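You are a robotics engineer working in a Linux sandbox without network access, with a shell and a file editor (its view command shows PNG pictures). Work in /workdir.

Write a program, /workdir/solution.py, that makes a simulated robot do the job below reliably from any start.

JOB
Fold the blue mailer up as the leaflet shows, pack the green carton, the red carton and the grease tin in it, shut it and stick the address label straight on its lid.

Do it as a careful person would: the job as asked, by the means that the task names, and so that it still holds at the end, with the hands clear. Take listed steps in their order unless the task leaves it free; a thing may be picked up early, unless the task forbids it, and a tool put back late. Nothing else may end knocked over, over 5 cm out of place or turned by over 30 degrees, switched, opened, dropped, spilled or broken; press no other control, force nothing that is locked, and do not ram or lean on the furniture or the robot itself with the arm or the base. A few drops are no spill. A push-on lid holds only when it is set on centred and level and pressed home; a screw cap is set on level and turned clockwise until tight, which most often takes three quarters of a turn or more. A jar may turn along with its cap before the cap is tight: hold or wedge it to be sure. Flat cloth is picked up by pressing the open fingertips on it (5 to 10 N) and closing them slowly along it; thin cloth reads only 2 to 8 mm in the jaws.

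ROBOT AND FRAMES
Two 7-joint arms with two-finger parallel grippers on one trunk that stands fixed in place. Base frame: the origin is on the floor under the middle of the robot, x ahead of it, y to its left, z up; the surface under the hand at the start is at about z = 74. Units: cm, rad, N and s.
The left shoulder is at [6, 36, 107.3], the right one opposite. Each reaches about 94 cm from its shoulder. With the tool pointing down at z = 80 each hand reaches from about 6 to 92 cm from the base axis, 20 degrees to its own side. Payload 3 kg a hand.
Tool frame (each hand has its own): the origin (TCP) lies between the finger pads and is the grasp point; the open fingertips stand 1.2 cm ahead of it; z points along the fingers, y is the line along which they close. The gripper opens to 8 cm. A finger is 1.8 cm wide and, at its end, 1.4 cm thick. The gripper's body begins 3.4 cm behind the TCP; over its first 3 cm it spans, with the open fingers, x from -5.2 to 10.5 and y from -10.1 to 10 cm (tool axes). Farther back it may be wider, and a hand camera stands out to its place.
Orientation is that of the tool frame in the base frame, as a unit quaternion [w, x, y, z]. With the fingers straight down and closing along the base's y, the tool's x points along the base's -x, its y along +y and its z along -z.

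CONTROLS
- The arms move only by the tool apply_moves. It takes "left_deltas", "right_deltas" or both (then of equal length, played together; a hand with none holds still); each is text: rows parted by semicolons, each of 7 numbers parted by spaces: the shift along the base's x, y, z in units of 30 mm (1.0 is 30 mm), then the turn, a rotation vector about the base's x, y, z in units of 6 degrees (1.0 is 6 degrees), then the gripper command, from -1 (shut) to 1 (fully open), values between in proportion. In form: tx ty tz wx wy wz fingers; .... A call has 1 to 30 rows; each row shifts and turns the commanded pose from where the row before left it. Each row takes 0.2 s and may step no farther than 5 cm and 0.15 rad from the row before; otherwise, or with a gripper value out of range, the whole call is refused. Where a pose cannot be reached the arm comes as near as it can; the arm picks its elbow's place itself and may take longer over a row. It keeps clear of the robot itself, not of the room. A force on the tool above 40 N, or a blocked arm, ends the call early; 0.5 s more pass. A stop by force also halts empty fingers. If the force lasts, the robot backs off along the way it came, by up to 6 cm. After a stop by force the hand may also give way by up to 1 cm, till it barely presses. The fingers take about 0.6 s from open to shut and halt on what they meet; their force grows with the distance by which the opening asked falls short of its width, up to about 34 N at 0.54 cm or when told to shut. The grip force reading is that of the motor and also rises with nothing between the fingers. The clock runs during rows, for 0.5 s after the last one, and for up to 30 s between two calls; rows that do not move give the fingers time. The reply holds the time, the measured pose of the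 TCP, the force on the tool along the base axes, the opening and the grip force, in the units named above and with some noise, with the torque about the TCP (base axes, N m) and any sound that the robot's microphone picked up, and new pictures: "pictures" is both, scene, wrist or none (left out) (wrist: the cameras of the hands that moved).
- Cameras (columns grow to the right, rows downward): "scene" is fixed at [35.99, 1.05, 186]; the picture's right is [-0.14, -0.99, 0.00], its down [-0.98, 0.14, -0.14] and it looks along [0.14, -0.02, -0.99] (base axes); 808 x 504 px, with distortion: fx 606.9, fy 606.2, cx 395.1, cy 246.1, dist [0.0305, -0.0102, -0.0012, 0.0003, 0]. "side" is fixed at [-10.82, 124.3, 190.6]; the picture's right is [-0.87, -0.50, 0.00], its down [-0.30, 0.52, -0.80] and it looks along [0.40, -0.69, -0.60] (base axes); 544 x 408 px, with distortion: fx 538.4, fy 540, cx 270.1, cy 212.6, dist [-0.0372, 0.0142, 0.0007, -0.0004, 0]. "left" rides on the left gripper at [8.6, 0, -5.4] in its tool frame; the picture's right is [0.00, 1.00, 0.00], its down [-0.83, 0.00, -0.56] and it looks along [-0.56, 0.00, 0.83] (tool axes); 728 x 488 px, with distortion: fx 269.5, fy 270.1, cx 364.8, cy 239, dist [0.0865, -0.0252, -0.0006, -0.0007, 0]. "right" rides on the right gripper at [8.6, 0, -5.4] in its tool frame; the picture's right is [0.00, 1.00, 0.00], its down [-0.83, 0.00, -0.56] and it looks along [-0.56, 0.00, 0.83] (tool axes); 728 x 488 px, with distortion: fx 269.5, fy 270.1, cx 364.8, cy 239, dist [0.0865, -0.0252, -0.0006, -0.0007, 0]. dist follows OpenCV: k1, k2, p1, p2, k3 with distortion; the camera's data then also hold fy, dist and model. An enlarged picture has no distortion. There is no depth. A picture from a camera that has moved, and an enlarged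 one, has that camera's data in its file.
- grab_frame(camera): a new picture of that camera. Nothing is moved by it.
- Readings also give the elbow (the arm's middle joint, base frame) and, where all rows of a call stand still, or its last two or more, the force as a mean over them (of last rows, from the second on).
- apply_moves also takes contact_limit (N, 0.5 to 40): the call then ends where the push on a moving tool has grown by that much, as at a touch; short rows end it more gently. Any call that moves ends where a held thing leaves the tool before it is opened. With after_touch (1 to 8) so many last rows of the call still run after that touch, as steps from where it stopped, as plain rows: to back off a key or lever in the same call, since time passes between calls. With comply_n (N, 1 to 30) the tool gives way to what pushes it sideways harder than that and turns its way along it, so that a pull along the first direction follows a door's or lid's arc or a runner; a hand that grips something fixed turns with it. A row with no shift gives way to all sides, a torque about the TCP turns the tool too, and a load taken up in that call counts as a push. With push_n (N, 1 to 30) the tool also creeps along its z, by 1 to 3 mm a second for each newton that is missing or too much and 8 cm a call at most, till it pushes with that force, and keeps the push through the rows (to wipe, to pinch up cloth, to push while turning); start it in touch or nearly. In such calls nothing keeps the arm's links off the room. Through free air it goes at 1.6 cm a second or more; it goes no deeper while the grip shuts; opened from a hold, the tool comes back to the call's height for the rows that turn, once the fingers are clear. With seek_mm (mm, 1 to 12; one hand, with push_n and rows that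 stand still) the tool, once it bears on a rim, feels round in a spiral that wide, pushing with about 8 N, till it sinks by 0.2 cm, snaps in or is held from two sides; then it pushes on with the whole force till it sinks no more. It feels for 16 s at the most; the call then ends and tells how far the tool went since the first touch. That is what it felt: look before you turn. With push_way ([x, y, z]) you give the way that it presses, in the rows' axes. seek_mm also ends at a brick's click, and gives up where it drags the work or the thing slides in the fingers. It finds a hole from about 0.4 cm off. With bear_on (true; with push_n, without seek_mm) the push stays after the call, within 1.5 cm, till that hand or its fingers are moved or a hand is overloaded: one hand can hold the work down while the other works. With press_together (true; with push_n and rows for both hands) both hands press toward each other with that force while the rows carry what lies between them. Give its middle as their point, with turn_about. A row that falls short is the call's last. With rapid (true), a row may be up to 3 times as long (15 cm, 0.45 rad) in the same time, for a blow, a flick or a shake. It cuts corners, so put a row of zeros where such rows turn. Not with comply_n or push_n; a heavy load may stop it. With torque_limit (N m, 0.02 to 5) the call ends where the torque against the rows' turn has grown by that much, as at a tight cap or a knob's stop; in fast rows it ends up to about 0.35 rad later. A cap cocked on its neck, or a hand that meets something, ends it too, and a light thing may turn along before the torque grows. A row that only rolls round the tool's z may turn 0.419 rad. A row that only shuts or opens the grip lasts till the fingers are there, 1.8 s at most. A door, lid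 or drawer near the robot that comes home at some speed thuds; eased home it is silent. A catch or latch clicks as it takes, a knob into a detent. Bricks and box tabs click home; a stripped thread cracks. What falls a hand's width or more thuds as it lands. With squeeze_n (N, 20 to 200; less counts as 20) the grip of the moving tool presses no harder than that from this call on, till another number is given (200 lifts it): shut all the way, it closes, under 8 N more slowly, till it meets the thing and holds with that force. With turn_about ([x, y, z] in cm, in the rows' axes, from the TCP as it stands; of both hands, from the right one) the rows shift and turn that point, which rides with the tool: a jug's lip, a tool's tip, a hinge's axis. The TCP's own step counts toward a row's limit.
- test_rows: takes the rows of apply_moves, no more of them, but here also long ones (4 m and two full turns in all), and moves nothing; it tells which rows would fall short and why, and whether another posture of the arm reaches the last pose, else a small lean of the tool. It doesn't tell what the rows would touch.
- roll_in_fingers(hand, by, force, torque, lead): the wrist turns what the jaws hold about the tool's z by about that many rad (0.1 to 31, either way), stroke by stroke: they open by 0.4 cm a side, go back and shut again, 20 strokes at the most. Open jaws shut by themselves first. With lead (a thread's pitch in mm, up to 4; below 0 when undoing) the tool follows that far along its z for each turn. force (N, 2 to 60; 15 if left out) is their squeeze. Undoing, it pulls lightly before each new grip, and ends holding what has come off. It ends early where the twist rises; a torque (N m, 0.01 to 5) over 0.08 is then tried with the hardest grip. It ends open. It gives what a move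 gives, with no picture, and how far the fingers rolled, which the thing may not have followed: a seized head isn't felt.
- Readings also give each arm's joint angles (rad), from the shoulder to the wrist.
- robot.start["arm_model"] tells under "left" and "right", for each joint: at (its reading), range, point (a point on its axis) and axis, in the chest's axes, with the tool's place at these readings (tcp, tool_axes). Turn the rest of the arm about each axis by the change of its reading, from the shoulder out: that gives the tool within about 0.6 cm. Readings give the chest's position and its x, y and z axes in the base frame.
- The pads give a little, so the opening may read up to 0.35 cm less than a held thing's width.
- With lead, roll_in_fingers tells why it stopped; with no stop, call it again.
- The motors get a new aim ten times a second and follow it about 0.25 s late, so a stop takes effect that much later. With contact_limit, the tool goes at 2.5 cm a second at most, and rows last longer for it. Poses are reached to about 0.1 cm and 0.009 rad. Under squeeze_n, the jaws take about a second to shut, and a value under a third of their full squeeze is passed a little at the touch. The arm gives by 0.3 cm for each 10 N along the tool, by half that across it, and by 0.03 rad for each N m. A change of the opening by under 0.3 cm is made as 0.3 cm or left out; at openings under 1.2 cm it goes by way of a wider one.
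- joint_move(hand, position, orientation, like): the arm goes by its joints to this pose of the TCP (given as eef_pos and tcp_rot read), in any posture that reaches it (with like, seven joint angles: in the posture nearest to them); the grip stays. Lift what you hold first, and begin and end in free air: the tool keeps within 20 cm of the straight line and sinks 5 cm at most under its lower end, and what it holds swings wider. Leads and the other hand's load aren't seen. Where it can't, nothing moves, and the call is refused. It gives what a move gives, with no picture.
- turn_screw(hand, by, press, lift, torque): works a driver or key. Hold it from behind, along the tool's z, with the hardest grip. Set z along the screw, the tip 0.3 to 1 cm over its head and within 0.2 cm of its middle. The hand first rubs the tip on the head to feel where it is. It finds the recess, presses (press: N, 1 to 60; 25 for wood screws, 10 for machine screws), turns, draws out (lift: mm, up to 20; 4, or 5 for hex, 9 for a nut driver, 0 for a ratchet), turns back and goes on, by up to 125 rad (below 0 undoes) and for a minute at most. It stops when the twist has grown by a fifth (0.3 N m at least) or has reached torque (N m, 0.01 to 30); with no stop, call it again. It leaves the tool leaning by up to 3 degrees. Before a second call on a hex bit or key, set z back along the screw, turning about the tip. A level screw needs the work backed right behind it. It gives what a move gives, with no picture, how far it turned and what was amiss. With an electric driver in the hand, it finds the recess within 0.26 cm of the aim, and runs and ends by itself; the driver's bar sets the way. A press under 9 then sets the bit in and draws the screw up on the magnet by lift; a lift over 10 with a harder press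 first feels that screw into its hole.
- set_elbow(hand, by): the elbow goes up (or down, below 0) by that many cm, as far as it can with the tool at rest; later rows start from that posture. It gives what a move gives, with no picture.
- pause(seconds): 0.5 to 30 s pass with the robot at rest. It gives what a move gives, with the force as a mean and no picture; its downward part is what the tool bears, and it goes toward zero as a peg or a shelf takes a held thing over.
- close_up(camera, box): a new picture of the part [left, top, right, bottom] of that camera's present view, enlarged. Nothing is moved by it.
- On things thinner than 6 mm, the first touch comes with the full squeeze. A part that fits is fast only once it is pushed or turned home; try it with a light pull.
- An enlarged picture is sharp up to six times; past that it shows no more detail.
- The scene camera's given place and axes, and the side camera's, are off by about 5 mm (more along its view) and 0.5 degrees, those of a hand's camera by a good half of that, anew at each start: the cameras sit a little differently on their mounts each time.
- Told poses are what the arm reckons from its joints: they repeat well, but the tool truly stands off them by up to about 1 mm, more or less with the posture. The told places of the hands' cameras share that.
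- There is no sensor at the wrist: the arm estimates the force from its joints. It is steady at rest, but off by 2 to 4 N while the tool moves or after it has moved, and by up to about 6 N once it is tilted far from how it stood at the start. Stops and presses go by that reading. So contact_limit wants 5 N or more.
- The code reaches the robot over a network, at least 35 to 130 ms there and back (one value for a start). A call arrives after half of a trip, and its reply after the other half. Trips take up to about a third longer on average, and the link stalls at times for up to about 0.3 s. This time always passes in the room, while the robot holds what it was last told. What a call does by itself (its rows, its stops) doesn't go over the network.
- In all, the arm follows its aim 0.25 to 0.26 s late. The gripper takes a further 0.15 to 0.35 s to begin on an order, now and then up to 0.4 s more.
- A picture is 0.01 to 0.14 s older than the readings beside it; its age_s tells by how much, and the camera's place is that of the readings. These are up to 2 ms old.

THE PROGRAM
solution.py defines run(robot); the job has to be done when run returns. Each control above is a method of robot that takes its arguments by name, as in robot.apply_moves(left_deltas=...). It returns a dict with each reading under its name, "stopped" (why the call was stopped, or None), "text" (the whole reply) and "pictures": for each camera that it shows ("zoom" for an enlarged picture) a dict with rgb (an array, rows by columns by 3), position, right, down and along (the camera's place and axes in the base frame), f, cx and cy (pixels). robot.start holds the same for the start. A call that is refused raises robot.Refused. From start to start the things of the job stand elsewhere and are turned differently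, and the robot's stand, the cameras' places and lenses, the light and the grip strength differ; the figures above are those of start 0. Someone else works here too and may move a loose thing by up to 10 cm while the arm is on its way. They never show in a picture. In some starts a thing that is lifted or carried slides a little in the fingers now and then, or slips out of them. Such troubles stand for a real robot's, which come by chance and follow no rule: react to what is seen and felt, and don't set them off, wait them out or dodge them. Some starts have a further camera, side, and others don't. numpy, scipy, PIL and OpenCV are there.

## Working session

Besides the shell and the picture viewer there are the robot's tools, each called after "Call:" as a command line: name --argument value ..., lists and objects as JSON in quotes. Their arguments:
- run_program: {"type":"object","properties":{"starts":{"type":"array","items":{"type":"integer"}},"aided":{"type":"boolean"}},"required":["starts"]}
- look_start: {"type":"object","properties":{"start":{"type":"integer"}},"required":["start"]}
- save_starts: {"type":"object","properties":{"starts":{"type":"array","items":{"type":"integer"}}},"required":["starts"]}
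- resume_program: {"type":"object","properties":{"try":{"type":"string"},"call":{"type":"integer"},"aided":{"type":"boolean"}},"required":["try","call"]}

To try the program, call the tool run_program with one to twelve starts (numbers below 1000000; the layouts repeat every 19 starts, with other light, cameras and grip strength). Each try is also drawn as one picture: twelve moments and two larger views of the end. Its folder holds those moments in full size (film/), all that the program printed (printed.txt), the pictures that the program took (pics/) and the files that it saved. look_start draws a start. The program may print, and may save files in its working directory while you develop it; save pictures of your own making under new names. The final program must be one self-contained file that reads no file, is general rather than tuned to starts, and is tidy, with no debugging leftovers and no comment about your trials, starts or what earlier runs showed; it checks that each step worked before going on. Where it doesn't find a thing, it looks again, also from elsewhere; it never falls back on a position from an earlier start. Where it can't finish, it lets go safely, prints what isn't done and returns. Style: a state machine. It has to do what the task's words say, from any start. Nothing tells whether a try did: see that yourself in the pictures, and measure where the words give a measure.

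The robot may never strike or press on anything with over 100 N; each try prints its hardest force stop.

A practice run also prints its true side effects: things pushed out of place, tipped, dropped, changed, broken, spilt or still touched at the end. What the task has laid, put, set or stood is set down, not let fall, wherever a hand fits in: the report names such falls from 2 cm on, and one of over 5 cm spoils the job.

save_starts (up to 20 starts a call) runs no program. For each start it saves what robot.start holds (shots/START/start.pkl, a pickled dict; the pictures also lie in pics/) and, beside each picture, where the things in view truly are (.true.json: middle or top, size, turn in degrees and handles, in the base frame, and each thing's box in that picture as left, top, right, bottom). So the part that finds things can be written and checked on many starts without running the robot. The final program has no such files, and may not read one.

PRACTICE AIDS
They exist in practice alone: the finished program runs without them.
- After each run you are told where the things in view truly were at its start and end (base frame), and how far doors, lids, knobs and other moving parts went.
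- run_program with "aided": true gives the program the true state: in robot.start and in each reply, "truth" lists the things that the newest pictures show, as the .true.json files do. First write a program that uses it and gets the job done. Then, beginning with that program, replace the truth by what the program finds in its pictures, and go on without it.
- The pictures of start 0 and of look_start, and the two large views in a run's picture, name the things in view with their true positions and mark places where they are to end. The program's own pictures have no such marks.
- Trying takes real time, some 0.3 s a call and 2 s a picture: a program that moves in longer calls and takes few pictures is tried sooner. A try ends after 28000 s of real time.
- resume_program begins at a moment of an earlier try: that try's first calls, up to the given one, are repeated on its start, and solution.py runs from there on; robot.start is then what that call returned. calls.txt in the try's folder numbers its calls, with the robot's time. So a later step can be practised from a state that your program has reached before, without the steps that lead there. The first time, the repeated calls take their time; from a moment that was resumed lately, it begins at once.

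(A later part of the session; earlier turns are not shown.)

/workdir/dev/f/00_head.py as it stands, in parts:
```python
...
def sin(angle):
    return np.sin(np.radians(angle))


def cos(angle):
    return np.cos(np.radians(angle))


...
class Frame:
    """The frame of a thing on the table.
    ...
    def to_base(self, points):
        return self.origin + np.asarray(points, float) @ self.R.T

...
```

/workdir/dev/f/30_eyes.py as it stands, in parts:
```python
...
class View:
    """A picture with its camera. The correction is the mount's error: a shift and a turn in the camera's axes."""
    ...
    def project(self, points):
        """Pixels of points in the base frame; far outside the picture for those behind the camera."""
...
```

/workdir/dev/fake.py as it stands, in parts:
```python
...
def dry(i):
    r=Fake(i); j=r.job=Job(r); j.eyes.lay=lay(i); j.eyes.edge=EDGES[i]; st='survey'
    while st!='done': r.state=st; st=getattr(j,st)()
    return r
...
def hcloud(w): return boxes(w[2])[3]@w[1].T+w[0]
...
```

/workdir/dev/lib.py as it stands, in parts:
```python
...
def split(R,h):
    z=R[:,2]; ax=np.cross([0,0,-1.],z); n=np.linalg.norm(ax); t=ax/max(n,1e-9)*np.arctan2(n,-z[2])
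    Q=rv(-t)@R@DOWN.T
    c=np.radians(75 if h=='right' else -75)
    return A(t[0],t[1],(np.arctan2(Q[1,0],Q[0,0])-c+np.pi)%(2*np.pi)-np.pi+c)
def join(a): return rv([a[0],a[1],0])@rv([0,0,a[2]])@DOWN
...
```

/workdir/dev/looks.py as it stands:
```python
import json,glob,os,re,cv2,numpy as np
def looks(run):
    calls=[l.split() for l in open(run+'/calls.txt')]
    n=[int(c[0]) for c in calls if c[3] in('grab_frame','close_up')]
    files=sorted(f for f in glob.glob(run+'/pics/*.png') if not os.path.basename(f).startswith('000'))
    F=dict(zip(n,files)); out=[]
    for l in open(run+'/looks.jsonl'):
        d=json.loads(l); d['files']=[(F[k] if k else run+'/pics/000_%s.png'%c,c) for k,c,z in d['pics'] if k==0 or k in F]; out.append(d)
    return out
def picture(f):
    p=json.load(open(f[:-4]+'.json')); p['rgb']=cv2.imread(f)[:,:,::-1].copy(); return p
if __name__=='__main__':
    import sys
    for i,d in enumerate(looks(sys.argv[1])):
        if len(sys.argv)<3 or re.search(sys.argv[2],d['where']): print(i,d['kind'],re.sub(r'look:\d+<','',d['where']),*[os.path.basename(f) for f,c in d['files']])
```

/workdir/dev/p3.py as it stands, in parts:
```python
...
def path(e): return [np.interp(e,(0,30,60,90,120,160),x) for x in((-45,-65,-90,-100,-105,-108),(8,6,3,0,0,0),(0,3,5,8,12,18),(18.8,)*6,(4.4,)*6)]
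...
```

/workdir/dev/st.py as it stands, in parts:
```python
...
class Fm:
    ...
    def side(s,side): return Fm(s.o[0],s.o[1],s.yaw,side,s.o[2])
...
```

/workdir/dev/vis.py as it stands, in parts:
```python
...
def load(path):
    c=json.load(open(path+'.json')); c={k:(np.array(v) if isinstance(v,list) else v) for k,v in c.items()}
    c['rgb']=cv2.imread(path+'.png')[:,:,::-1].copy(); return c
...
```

View /workdir/v/m1.png

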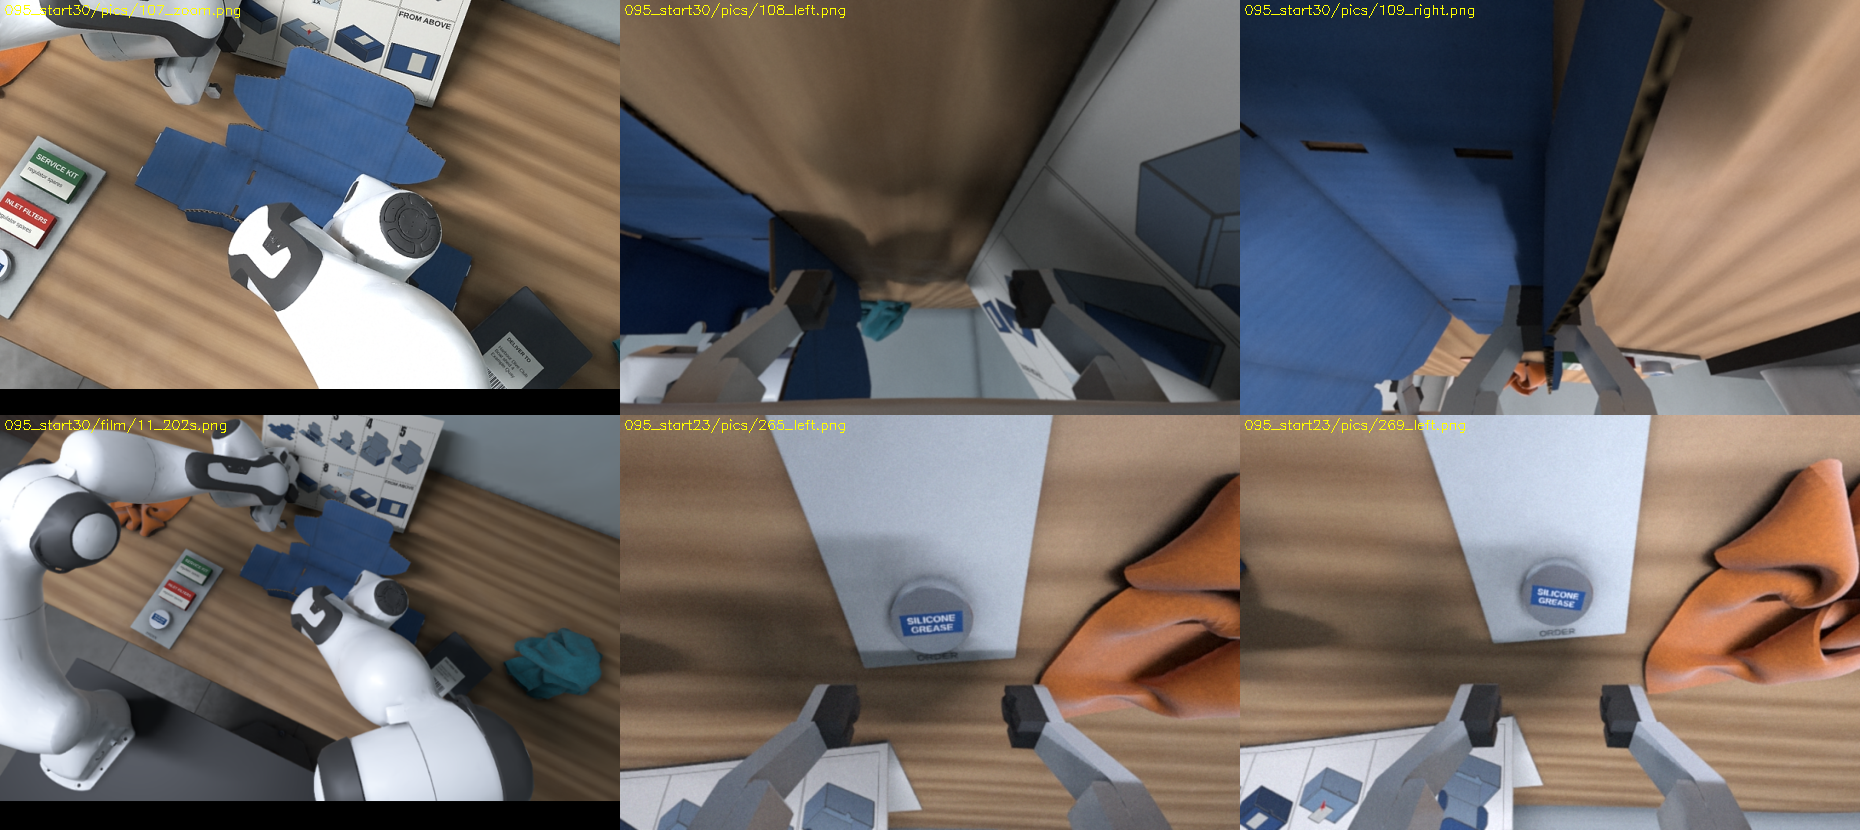

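```bash
cd /workdir; cat dev/layouts.py | head -30; python3 - <<'E'
import json,glob
exec(open('dev/f/91_truth.py').read().split('def tframe')[0]) if 0 else None
EDGES={0:28.5,1:25.5,2:38,3:24,4:29.5,5:29,6:43.5,7:34,8:40,9:29,10:40,11:25.5,12:39.5,13:39.5,14:34.5,15:39,16:34,17:34.5,18:40}
for s in range(19):
    T={}
    for f in glob.glob(f'shots/{s}/**/*.true.json',recursive=True):
        d=json.load(open(f)); d=d if isinstance(d,list) else d.get('things',d)
        for t in d: T[t['name']]=t
    if s==0: print(list(T))
    for n,t in T.items():
        if 'leaf' in n or 'instr' in n: print(s,EDGES[s],n,{k:v for k,v in t.items() if k not in('name','box')})
E
```

```text
import json,glob,numpy as np
EDGES={0:28.5,1:25.5,2:38,3:24,4:29.5,5:29,6:43.5,7:34,8:40,9:29,10:40,11:25.5,12:39.5,13:39.5,14:34.5,15:39,16:34,17:34.5,18:40}
def layout(i):
    T={}
    for f in glob.glob('/workdir/shots/%d/pics/*.true.json'%i):
        d=json.load(open(f))
        for t in (d if isinstance(d,list) else d.get('things',d)): T[t['name']]=t
    return T
if __name__=='__main__':
    for i in range(19):
        T=layout(i); g=lambda n:(T[n]['centre'][:2]+[T[n].get('yaw')]) if n in T else None
        print(i,EDGES[i],*[g(n) for n in('blue mailer','order board','address label','mailer leaflet','orange towel','teal swim shirt')])
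    print([T.get(n) for n in('mailer leaflet',)],[layout(i).get('mailer leaflet') for i in range(19) if 'mailer leaflet' in layout(i)][:1])
['blue mailer', 'green carton', 'blue mailer inside', 'red carton', 'grease tin', 'address label', 'order board', 'blue mailer left inner wall', 'blue mailer left wall top', 'blue mailer left back ear', 'blue mailer left outer wall', 'blue mailer left lid wing', 'blue mailer right back ear', 'blue mailer right wall top', 'blue mailer right outer wall', 'blue mailer right inner wall']
```

```bash
cd /workdir; cat > dev/base.py <<'E'
import sys,json,glob,os,re,time,numpy as np,cv2
sys.path.insert(0,'/workdir/dev')
def load(*extra):
    src=''.join(open(f).read() for f in sorted(glob.glob('/workdir/dev/f/[0-6]*.py')))
    open('/tmp/sol_mod.py','w').write(src); g={'__name__':'sol'}; exec(compile(src,'/tmp/sol_mod.py','exec'),g); return g
from looks import looks,picture
from layouts import EDGES,layout
np.set_printoptions(precision=2,suppress=True,linewidth=200)
E
cat > dev/t1.py <<'E'
from base import *
globals().update(load())
ims=[]
for s in range(19):
    V=View(picture(glob.glob(f'/workdir/shots/{s}/pics/*scene.png')[0]),'scene')
    e=EDGES[s]; x=np.arange(e+65,e-5,-0.25); y=np.arange(55,-55,-0.25); Y,X=np.meshgrid(y,x)
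    uv=V.project(np.stack([X,Y,0*X+74],-1)).astype(np.float32)
    im=cv2.remap(V.rgb,uv[...,0],uv[...,1],cv2.INTER_LINEAR)[:,:,::-1].copy()
    for d in (0,40,50): r=int((65-d)*4); im[r,::4]=(0,255,255)
    for yy in(-20,0,20): im[::6,int((55-yy)*4)]=(0,255,255)
    cv2.putText(im,str(s),(5,25),0,.9,(0,0,255),2); ims.append(im)
ims.append(ims[0]*0)
cv2.imwrite('/workdir/v/m1.png',np.vstack([np.hstack(ims[i:i+4]) for i in range(0,20,4)]))
E
python3 dev/t1.py
```

```text
(no output)
```

View /workdir/v/m1.png

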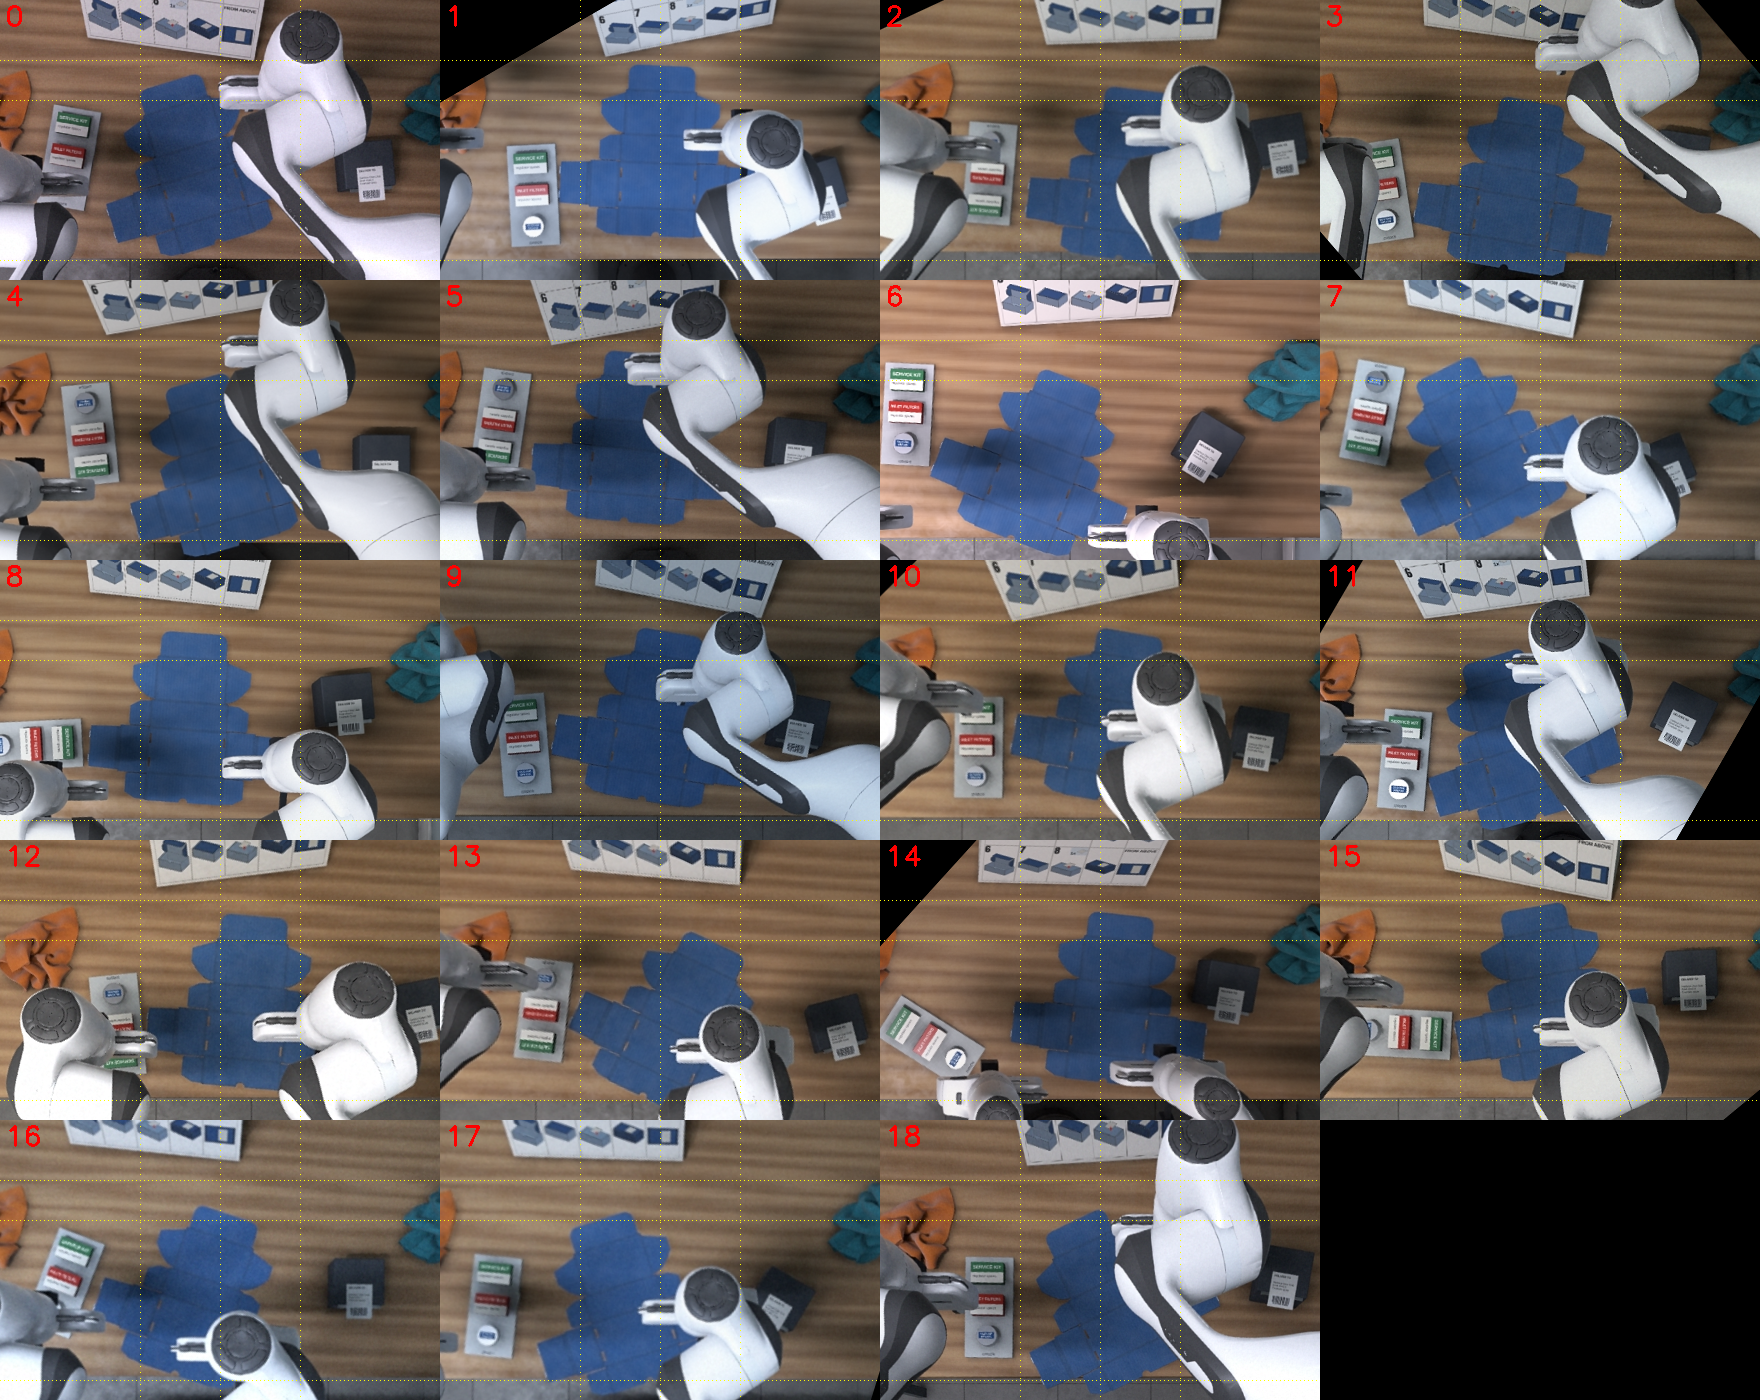

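```bash
cd /workdir; cat dev/fake.py dev/k4.py; sed -n 1,60p dev/k6.py
```

```text
"""kinematic dry run"""
import sys,os,pickle,itertools,json
sys.path.insert(0,'/workdir/dev')
for f in ('00_head','10_arms','20_card','40_bench','50_moves','60_job'): exec(open('/workdir/dev/f/%s.py'%f).read())
from layouts import layout,EDGES
np.set_printoptions(precision=1,suppress=True,linewidth=200)
BOARD={5:(None),6:(75.4,46.2,-93)}
def lay(i):
    T=layout(i)
    def c(n): return T[n]['centre'][:2]+[T[n]['yaw']]
    if 'order board' in T: b=c('order board')
    elif 'red carton' in T: b=c('red carton')
    else:
        b=BOARD[i]
    l=c('address label'); L=Frame(*l); f=L.to_base((0,4.3,0))
    return T,Frame(*c('blue mailer')),Frame(*b),L,Frame(f[0],f[1],l[2])
class Fake:
    Refused=KeyError
    def __init__(s,i):
        s.start=pickle.load(open('/workdir/shots/%d/start.pkl'%i,'rb')); s.s={k:v for k,v in s.start.items() if k!='pictures'}; s.rec=[]; s.n=0; s.t=0
        s.P={h:(vec(*s.s[h+'_eef_pos']),DOWN.copy(),8) for h in HANDS}
    def reply(s):
        for h,(p,R,g) in s.P.items():
            x,y,z,w=Rotation.from_matrix(R).as_quat()
            s.s.update({h+'_eef_pos':p,h+'_tcp_rot':[w,x,y,z],h+'_opening':4.82 if abs(g-4.3)<.01 else g,h+'_joint angles':PARK_JOINTS})
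        s.s['text']='heard: click'; s.s['stopped']=None; return dict(s.s)
    def apply_moves(s,contact_limit=0,**k):
        s.n+=1; rows={h:[np.array(r.split(),float) for r in k[h+'_deltas'].split(';')] for h in HANDS if h+'_deltas' in k}
        f=sys._getframe(); names=[]
        while f:
            if f.f_code.co_name not in("play","go","move",'call','apply_moves','<module>','dry'): names.append('%s:%d'%(f.f_code.co_name,f.f_lineno))
            f=f.f_back
        for i in range(len(next(iter(rows.values())))):
            for h in rows:
                r=rows[h][i]; p,R,g=s.P[h]; assert np.linalg.norm(r[:3])*3<5 and np.radians(np.linalg.norm(r[3:6])*6)<.15,(r,names)
                s.P[h]=(p+3*r[:3],rot(r[3:6]*6)@R,(r[6]+1)*4)
            s.t+=.2; s.rec.append((s.n,'<'.join(names),tuple(rows),dict(s.P),s.job.mailer,dict(s.job.folds),s.state,s.job.side))
        s.t+=.6
        return s.reply()
    def pause(s,seconds): s.t+=seconds; return s.reply()
class Eyes:
    def __init__(s,arms): s.arms=arms
    def survey(s):
        T,M,B,L,F=s.lay; s.arms.park(); return M,Bench(s.edge,Block(B,6,12.5),Block(F,6,5.9))
    def find_mailer(s,m,f,free): return m,f
    def find_good(s,name,*a):
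        B=s.lay[2]; sg=1 if 'green carton' not in s.lay[0] else np.sign(B.from_base(s.lay[0]['green carton']['centre'])[1])
        return Thing(B.to_base((0,sg*7.7*{'g':1,'r':0}[name[0]] if name!='grease tin' else -sg*7.7,2.4)),B.yaw if name!='grease tin' else 0)
    def find_label(s): return s.lay[3]
    def find_held_label(s,f): pass
def dry(i):
    r=Fake(i); j=r.job=Job(r); j.eyes.lay=lay(i); j.eyes.edge=EDGES[i]; st='survey'
    while st!='done': r.state=st; st=getattr(j,st)()
    return r
BOX={'body':((-2.2,2.2),(-10.2,10.2),(-11,-3.4)),'block':((-5.3,-2.2),(-1.5,1.5),(-9.2,-4.6)),'cam':((7.4,11.1),(-2.2,2.2),(-9.5,-6.3)),'cam2':((8.5,9.8),(-2.2,2.2),(-6.3,-5.2)),'brk':((2,8),(-1,1),(-11.5,-9.5)),'link7':((-4.3,4.3),(-4.3,4.3),(-26,-11))}
_BX={}
def boxes(g):
    g=round(g,1)
    if g not in _BX:
        B=dict(BOX)
        for s in (1,-1):
            B['fin%d'%s]=((-.87,.87),tuple(sorted((s*g/2,s*(g/2+1.45)))),(-.67,1.28))
            B['fla%d'%s]=((-1,1),tuple(sorted((s*g/2,s*(g/2+2.1)))),(-1.6,-.67))
            B['flb%d'%s]=((-1,1),tuple(sorted((s*g/2,s*(g/2+2.8)))),(-3.4,-1.6))
        a=np.array(list(B.values()),np.float32); P=[]
        for b in a:
            G=np.stack(np.meshgrid(*[np.linspace(u,v,max(2,int((v-u)/1.5)+1)) for u,v in b],indexing='ij'),-1); m=np.ones(G.shape[:3],bool); m[1:-1,1:-1,1:-1]=False; P.append(G[m])
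        _BX[g]=list(B),a.mean(2),(a[...,1]-a[...,0])/2,np.vstack(P)
    return _BX[g]
def sdf(w,P):
    N,c,h,_=boxes(w[2]); q=((P-w[0])@w[1]).astype(np.float32); d=np.abs(q[:,None]-c)-h
    return np.sqrt((np.maximum(d,0)**2).sum(-1))+np.minimum(d.max(-1),0),N
def hcloud(w): return boxes(w[2])[3]@w[1].T+w[0]
_PP={}
def panel_pts(n,s=1.0):
    if n not in _PP:
        poly=PANELS[n].outline; out=[]
        for a,c in zip(poly,np.roll(poly,-1,0)):
            k=max(1,int(np.linalg.norm(c-a)/.6)); out+=[a+(c-a)*i/k for i in range(k)]
        lo,hi=poly.min(0),poly.max(0)
        out+=[(x,y) for x in np.arange(lo[0],hi[0],s) for y in np.arange(lo[1],hi[1],s) if cv2.pointPolygonTest(poly.astype(np.float32),(float(x),float(y)),False)>0]
        _PP[n]=np.c_[np.array(out),np.full(len(out),.15)]
    return _PP[n]
def ccloud(folds):
    P=[];L=[]
    for n in PANELS:
        R,t=placement(n,folds); q=panel_pts(n)@R.T+t; P.append(q); L+=[n]*len(q)
    return np.vstack(P),np.array(L)
exec(open('/workdir/dev/fake.py').read())
def d3(P,F,hu,hv,h):
    q=F.from_base(P); d=np.stack([np.abs(q[:,0])-hu,np.abs(q[:,1])-hv,q[:,2]-h],-1)
    return (np.linalg.norm(np.maximum(d,0),axis=1)+np.minimum(d.max(1),0)).min()
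pf=Bench.place_for
def place(s,step,side):
    F=pf(s,step,side); PL[step]='(%.0f,%.0f)'%(F.x,F.y); return F
Bench.place_for=place
for i in map(int,sys.argv[1:]) if sys.argv[1:] else range(19):
    PL={}; r=dry(i); T,M0,B,L,F=r.job.eyes.lay; best={}; prev=None
    def note(k,d):
        if d<1.2: best[k]=min(best.get(k,9),d)
    for n,grp in itertools.groupby(r.rec,lambda x:x[0]):
        grp=list(grp); g0=grp[0]
        if g0[4] is None: continue
        k=g0[1].split(':')[0]+'@'+g0[6][:4]+(str(g0[7]) if g0[6]=='side_wall' else '')
        P=ccloud(g0[5])[0]; P=P[P[:,2]<8][::2]; P=g0[4].facing(1).to_base(P)
        for g in grp[::2]+grp[-1:]:
            for h in g[2]:
                C=hcloud(g[3][h])
                if 'pick' not in k: note(k+' hand-goods',d3(C,B,4.3,10.5,2.4)+.7*('raise' in k))
                else: note(k+' hand-box',sdf(g[3][h],g0[4].facing(1).to_base(ccloud(g0[5])[0][::3]))[0].min())
                if 'take_label' not in k: note(k+' hand-feeder',d3(C,F,6,5.9,7.6))
                note(k+' hand-stand',max(C[C[:,2]<72,0].min()-17.5,0) if (C[:,2]<72).any() else 9)
            if k.startswith('carry') or (k.startswith('overhang') and len(grp)>20 and grp[0][3]['left'][0][2]<76):
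                h=g[2][0]
                if prev is None or prev[0]!=k: prev=(k,g0[3][h],P)
                Q=(prev[2]-prev[1][0])@prev[1][1]@g[3][h][1].T+g[3][h][0]; Q[:,2]=np.where(prev[2][:,2]<75,74.1,Q[:,2])
                note(k+' card-board',d3(Q,B,6,12.5,.8)+(.7 if 0 else 0)); note(k+' card-goods',d3(Q,B,4.3,10.5,2.4)); note(k+' card-feeder',d3(Q,F,6,5.9,7.6))
    print(i,EDGES[i],*PL.values(),'; '.join('%s %.1f'%kv for kv in best.items()))
"""reach / joint margins / arm-arm clearance over all layouts"""
_n=__name__; __name__='x'; exec(open('/workdir/dev/k5.py').read()); __name__=_n
def spheres(A,q,g):
    t,R,P,Z=A.fk(q); W=P[4]; f=W-P[3]; z5=Z[4]*np.sign(Z[4]@f); off=t-R[:,2]*20.7-W
    side=np.cross(off,-R[:,2]); side/=np.linalg.norm(side)
    S=[(W+side*k,5.3) for k in (-1,3,7)]+[(W-z5*k+side*7.5,3.3) for k in (7,12,17)]+[(W-z5*k,5.8) for k in (24,30,36)]+[(P[3],7)]
    S+=[(t-R[:,2]*k,4.6) for k in (13,17,21,24.5)]+[(t+R@vec(0,y,-7.3),3.0) for y in (-7.5,-4,0,4,7.5)]+[(t+R@vec(9.2,0,-7.5),2.5)]
    return np.array([s[0] for s in S]),np.array([s[1] for s in S])
def swivel(A,q,p,R,y):
    for k in range(200):
        a,Q,P,Z=A.fk(q); J=np.vstack([np.cross(Z,a-P).T/100,Z.T*.3]); n=np.linalg.svd(J)[2][-1]
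        d=(A.fk(q+n*.01)[2][3][1]-P[3][1])/.01; e=y-P[3][1]
        if abs(e)<.2: break
        q=track(A,q+n*np.clip(e/d,-.05,.05),p,R)
    return q
def sim(i,ey=37,r=None):
    r=r or dry(i); S=r.start; A={h:Arm(h,S) for h in HANDS}; sg=dict(left=1,right=-1)
    QP={h:swivel(A[h],track(A[h],np.array(PARK_JOINTS),PARK[h].p,PARK[h].R),PARK[h].p,PARK[h].R,ey*sg[h]) for h in HANDS}
    q={h:np.array(S[h+'_joint angles']) for h in HANDS}; out={}
    def note(k,name,v):
        d=out.setdefault(k,{}); d[name]=min(d.get(name,99),v)
    for g in r.rec:
        name='<'.join(g[1].split('<')[:1])+'@'+g[6]+(g[7]>0 and g[6]=='side_wall')*'2'
        for h in g[2]:
            p,R,_=g[3][h]; q[h]=track(A[h],q[h],p,R)
            if np.linalg.norm(p-PARK[h].p)<.05: q[h]=QP[h]
            m=np.minimum(q[h]-A[h].rg[:,0],A[h].rg[:,1]-q[h])
            note('near',name,A[h].rg[3,1]-q[h][3]); note('far',name,q[h][3]-.47); m[3]=9; note('j%d'%(m.argmin()+1),name,m.min())
            note('elbow',name,A[h].fk(q[h])[2][3][1]*sg[h]); note('miss',name,-np.linalg.norm(A[h].fk(q[h])[0]-p))
        (a,ra),(b,rb)=[spheres(A[h],q[h],g[3][h][2]) for h in HANDS]
        note('arms',name,(np.linalg.norm(a[:,None]-b,axis=-1)-ra[:,None]-rb).min())
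    return out,QP
LIM=dict(near=.1,far=.3,arms=2.2,elbow=9,miss=-.3,**{'j%d'%k:.1 for k in range(1,8)})
def one(a): return sim(*a)
if __name__=='__main__':
    from multiprocessing import Pool
    Ls=list(map(int,sys.argv[2:])) or list(range(19))
    res=Pool(2).map(one,[(i,float(sys.argv[1])) for i in Ls])
    for k in LIM:
        agg={}
        for i,(out,QP) in zip(Ls,res):
            for n,v in out.get(k,{}).items():
                if v<LIM[k]: agg.setdefault(n,[]).append((v,i))
        if agg: print(k.upper(),' '.join('%s %.2f[%s]'%(re.sub(r'^(\w+)(:\d+)@\1$',r'\1\2',n),min(v)[0],','.join(str(i) for _,i in sorted(v)[:4])) for n,v in agg.items()))
    print(QP['left'].round(2).tolist())
```

```bash
cd /workdir; cat > dev/k7.py <<'E'
exec(open('/workdir/dev/fake.py').read())
r=dry(0); best={}
for g in r.rec:
    if g[4] is None: continue
    k=g[1].split(':')[0]+'@'+g[6]+(str(g[7]) if g[6]=='side_wall' else '')
    for h in g[2]:
        C=hcloud(g[3][h]); C=C[(C[:,2]<74+30)&(np.abs(C[:,1]-g[4].y)<45)]
        if len(C):
            d=C[:,0]-.25*(C[:,2]-74)-g[4].x; i=d.argmax()
            if d[i]>best.get(k,(0,))[0]: best[k]=(d[i],C[i,1]-g[4].y,C[i,2]-74,g[1].split('<')[0])
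for k,v in best.items():
    if v[0]>12: print(k,np.round(v[:3],1),v[3])
E
python3 dev/k7.py
```

```text
approach@overhang [ 18.6 -11.2  15.3] approach:41
overhang@overhang [ 21.1 -11.2   5.2] overhang:100
park@overhang [ 19.3 -30.6  29.1] park:133
approach@front_wall [ 15.2 -21.6  29.8] approach:41
front_wall@front_wall [14.6 -0.   5.7] front_wall:120
park@front_wall [ 15.2 -21.6  29.8] park:133
back_wall@back_wall [35.1 -7.5 14.1] back_wall:150
carry@side_wall-1 [ 12.5 -13.5  10.4] carry:66
fold_ears@side_wall-1 [23.8 19.5  5.4] fold_ears:192
raise_side@side_wall-1 [ 20.8 -16.3  16.1] raise_side:226
side_wall@side_wall-1 [ 12.8 -17.8  19.4] side_wall:178
fold_ears@side_wall1 [ 21.8 -19.5   6.5] fold_ears:192
pick@pack [15.3 36.4  6.2] pick:280
wing@wing [15.4 25.7 15.6] wing:301
stick_label@stick_label [15.2  0.2 18.3] stick_label:402
```

```bash
cd /workdir; python3 - <<'E'
import cv2,numpy as np
a=cv2.imread('shots/0/pics/'+[f for f in __import__('os').listdir('shots/0/pics') if f.endswith('scene.png')][0])
b=cv2.imread('shots/0/pics/'+[f for f in __import__('os').listdir('shots/0/pics') if f.endswith('side.png')][0])
b=cv2.resize(b,None,fx=2,fy=2,interpolation=cv2.INTER_CUBIC)
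im=np.zeros((816,808+1088,3),np.uint8); im[:504,:808]=a; im[:,808:]=b; cv2.imwrite('v/m1.png',im)
E
```

```text
(no output)
```

View /workdir/v/m1.png

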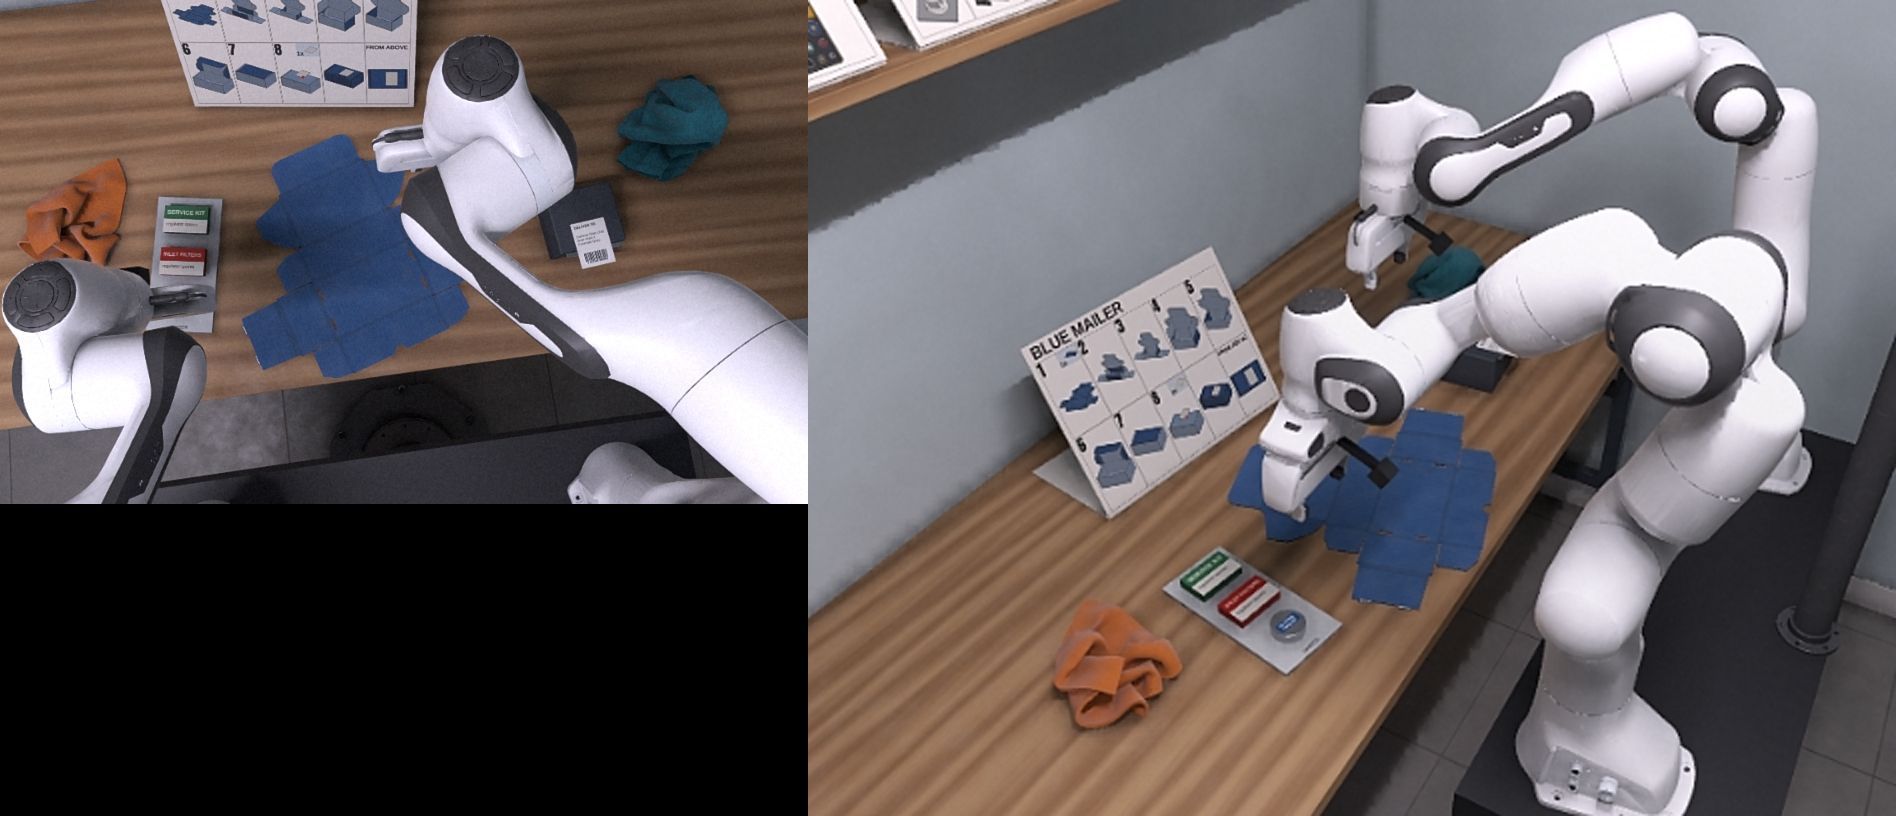

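```bash
cd /workdir; cat > dev/t2.py <<'E'
from base import *
globals().update(load())
V=View(picture(glob.glob('/workdir/shots/0/pics/*side.png')[0]),'side')
px=np.array([(151,258.5),(106.5,175),(201.5,123.5),(237,200)])
def pts(q):
    x,y,yaw,w,h,l=q; F=Frame(x,y,yaw)
    return F.to_base([(0,0,0),(0,h*sin(l),h*cos(l)),(w,h*sin(l),h*cos(l)),(w,0,0)])
r=least_squares(lambda q:(V.project(pts(q))-px).ravel(),[80,33,-95,42,30,25]); print(r.x,r.fun)
E
python3 dev/t2.py
```

```text
[ 86.69  31.12 -98.82  41.81  30.32  30.53] [ 0.12  0.43 -0.1  -0.49  0.15  0.55 -0.17 -0.47]
```

```bash
cd /workdir; python3 dev/looks.py runs/095_start22 | cut -c1-170; python3 - <<'E'
import sys; sys.path.insert(0,'dev')
from looks import *
d=looks('runs/095_start22')[0]
for n in ('blue mailer','blue mailer left inner wall','blue mailer lid','blue mailer tuck flap','grease tin','order board','address label','label feeder'): print(d['truth'].get(n))
E
```

```text
0 survey survey:1127<survey:711 000_scene.png 000_left.png 000_right.png 002_scene.png 003_zoom.png 004_left.png 005_right.png 007_left.png 008_right.png
1 mailer approach:665<overhang:721 012_zoom.png 013_left.png 014_right.png
2 mailer stand_back:659<overhang:733 020_zoom.png 021_left.png 022_right.png
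3 mailer approach:665<front_wall:742 024_zoom.png 025_left.png 026_right.png
4 mailer stand_back:659<front_wall:749 038_zoom.png 039_left.png 040_right.png
5 mailer approach:665<take_front_wall:672<bring_to:703<square_up:757 043_zoom.png 044_left.png 045_right.png
6 mailer stand_back:659<bring_to:706<square_up:757 057_zoom.png 058_left.png 059_right.png
7 mailer approach:665<take_front_wall:672<back_wall:762 061_zoom.png 062_left.png 063_right.png
8 mailer stand_back:659<back_wall:784 090_zoom.png 091_left.png 092_right.png
9 mailer approach:665<take_front_wall:672<side_wall:791 094_zoom.png 095_left.png 096_right.png
10 mailer side_wall:793 103_zoom.png 104_left.png 105_right.png
11 mailer fold_ears:828<side_wall:796 115_zoom.png 116_left.png 117_right.png
12 mailer stand_back:659<side_wall:806 141_zoom.png 142_left.png 143_right.png
13 mailer approach:665<take_front_wall:672<side_wall:791 145_zoom.png 146_left.png 147_right.png
14 mailer side_wall:793 154_zoom.png 155_left.png 156_right.png
15 mailer fold_ears:828<side_wall:796 166_zoom.png 167_left.png 168_right.png
16 mailer stand_back:659<side_wall:806 191_zoom.png 192_left.png 193_right.png
17 mailer approach:665<take_front_wall:672<bring_to:703<centre:872 195_zoom.png 196_left.png 197_right.png
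18 mailer stand_back:659<bring_to:706<centre:872 207_zoom.png 208_left.png 209_right.png
19 good pick:899<pack:879 210_zoom.png 211_left.png
20 good pick:902<pack:879 213_zoom.png 214_left.png
21 good pick:902<pack:879 216_zoom.png 217_left.png
22 mailer pack:884 222_zoom.png 223_left.png 224_right.png
23 mailer stand_back:659<pack:890 229_zoom.png 230_left.png 231_right.png
24 good pick:899<pack:879 232_zoom.png 233_left.png
25 good pick:902<pack:879 235_zoom.png 236_left.png
26 good pick:902<pack:879 238_zoom.png 239_left.png
27 mailer pack:884 244_zoom.png 245_left.png 246_right.png
28 mailer stand_back:659<pack:890 251_zoom.png 252_left.png 253_right.png
29 good pick:899<pack:879 254_zoom.png 255_left.png
30 good pick:902<pack:879 257_zoom.png 258_left.png
31 good pick:902<pack:879 260_zoom.png 261_left.png
32 mailer pack:884 266_zoom.png 267_left.png 268_right.png
33 mailer stand_back:659<pack:890 274_zoom.png 275_left.png 276_right.png
34 mailer approach:665<anchor:912<wing:921 278_zoom.png 279_left.png 280_right.png
35 mailer stand_back:659<wing:932 290_zoom.png 291_left.png 292_right.png
36 mailer approach:665<anchor:912<wing:921 294_zoom.png 295_left.png 296_right.png
37 mailer stand_back:659<wing:932 305_zoom.png 306_left.png 307_right.png
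38 mailer approach:665<anchor:912<crease_tuck:937 309_zoom.png 310_left.png 311_right.png
39 mailer stand_back:659<crease_tuck:945 320_zoom.png 321_left.png 322_right.png
40 mailer approach:665<fold_tuck:979<shut:953 324_zoom.png 325_left.png 326_right.png
41 mailer shut:961 329_zoom.png 330_left.png 331_right.png
42 mailer shut:961 333_zoom.png 334_left.png 335_right.png
43 mailer shut:961 337_zoom.png 338_left.png 339_right.png
44 mailer shut:964 341_zoom.png 342_left.png 343_right.png
45 mailer shut:968 345_zoom.png 346_left.png 347_right.png
46 mailer stand_back:659<shut:974 353_zoom.png 354_left.png 355_right.png
47 label take_label:1006 356_zoom.png 357_right.png
48 label take_label:1010 359_zoom.png 360_right.png
49 mailer approach:665<stick_label:1023 366_zoom.png 367_left.png 368_right.png
50 held stick_label:1024 369_zoom.png 370_left.png 371_right.png
51 mailer stand_back:659<stick_label:1033 379_zoom.png 380_left.png 381_right.png
52 mailer approach:665<stick_label:1035 383_zoom.png 384_left.png 385_right.png
53 mailer approach:665<press_lid:997<stick_label:1038 390_zoom.png 391_left.png 392_right.png
54 mailer stand_back:659<press_lid:1002<stick_label:1038 397_zoom.png 398_left.png 399_right.png
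55 end  400_zoom.png 401_left.png 402_right.png
{'name': 'blue mailer', 'centre': [35.5, 7.5, 74.1], 'size': [19.6, 11.3, 0.3], 'yaw': -100.0, 'tilt': 0, 'foot_top_z': [74.0, 74.3]}
{'name': 'blue mailer left inner wall', 'centre': [39.2, 28.0, 74.1], 'handles': [[39.7, 30.6, 74.1]], 'moves': 'turns', 'axis': [0.98, -0.18, 0.0], 'pivot': [38.6, 24.7, 74.1], 'now': 0.0, 'shut_open': [90.0, 0.0]}
{'name': 'blue mailer lid', 'centre': [53.3, 4.4, 74.1], 'moves': 'turns', 'axis': [-0.18, -0.98, 0.0], 'pivot': [47.9, 5.3, 74.1], 'now': -0.0, 'shut_open': [90.0, 0.0]}
{'name': 'blue mailer tuck flap', 'centre': [61.8, 2.8, 74.1], 'handles': [[64.0, 2.4, 74.1]], 'moves': 'turns', 'axis': [-0.18, -0.98, 0.0], 'pivot': [58.7, 3.4, 74.1], 'now': -0.0, 'shut_open': [90.0, 0.0]}
{'name': 'grease tin', 'centre': [35.2, 38.7, 75.6], 'size': [5.0, 5.0, 1.6], 'yaw': -81.0, 'tilt': 0, 'foot_top_z': [74.8, 76.4]}
{'name': 'order board', 'centre': [42.5, 39.8, 74.4], 'size': [12.0, 25.0, 0.8], 'yaw': -81.0, 'tilt': 0, 'foot_top_z': [74.0, 74.8]}
{'name': 'address label', 'centre': [45.2, -31.0, 81.5], 'size': [6.0, 8.0, 0.0], 'yaw': -99.0, 'tilt': 0, 'foot_top_z': [81.4, 81.6]}
{'name': 'label feeder', 'centre': [49.5, -31.6, 77.7], 'size': [12.0, 11.8, 7.5], 'yaw': -99.0, 'tilt': 0, 'foot_top_z': [74.0, 81.5]}
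```

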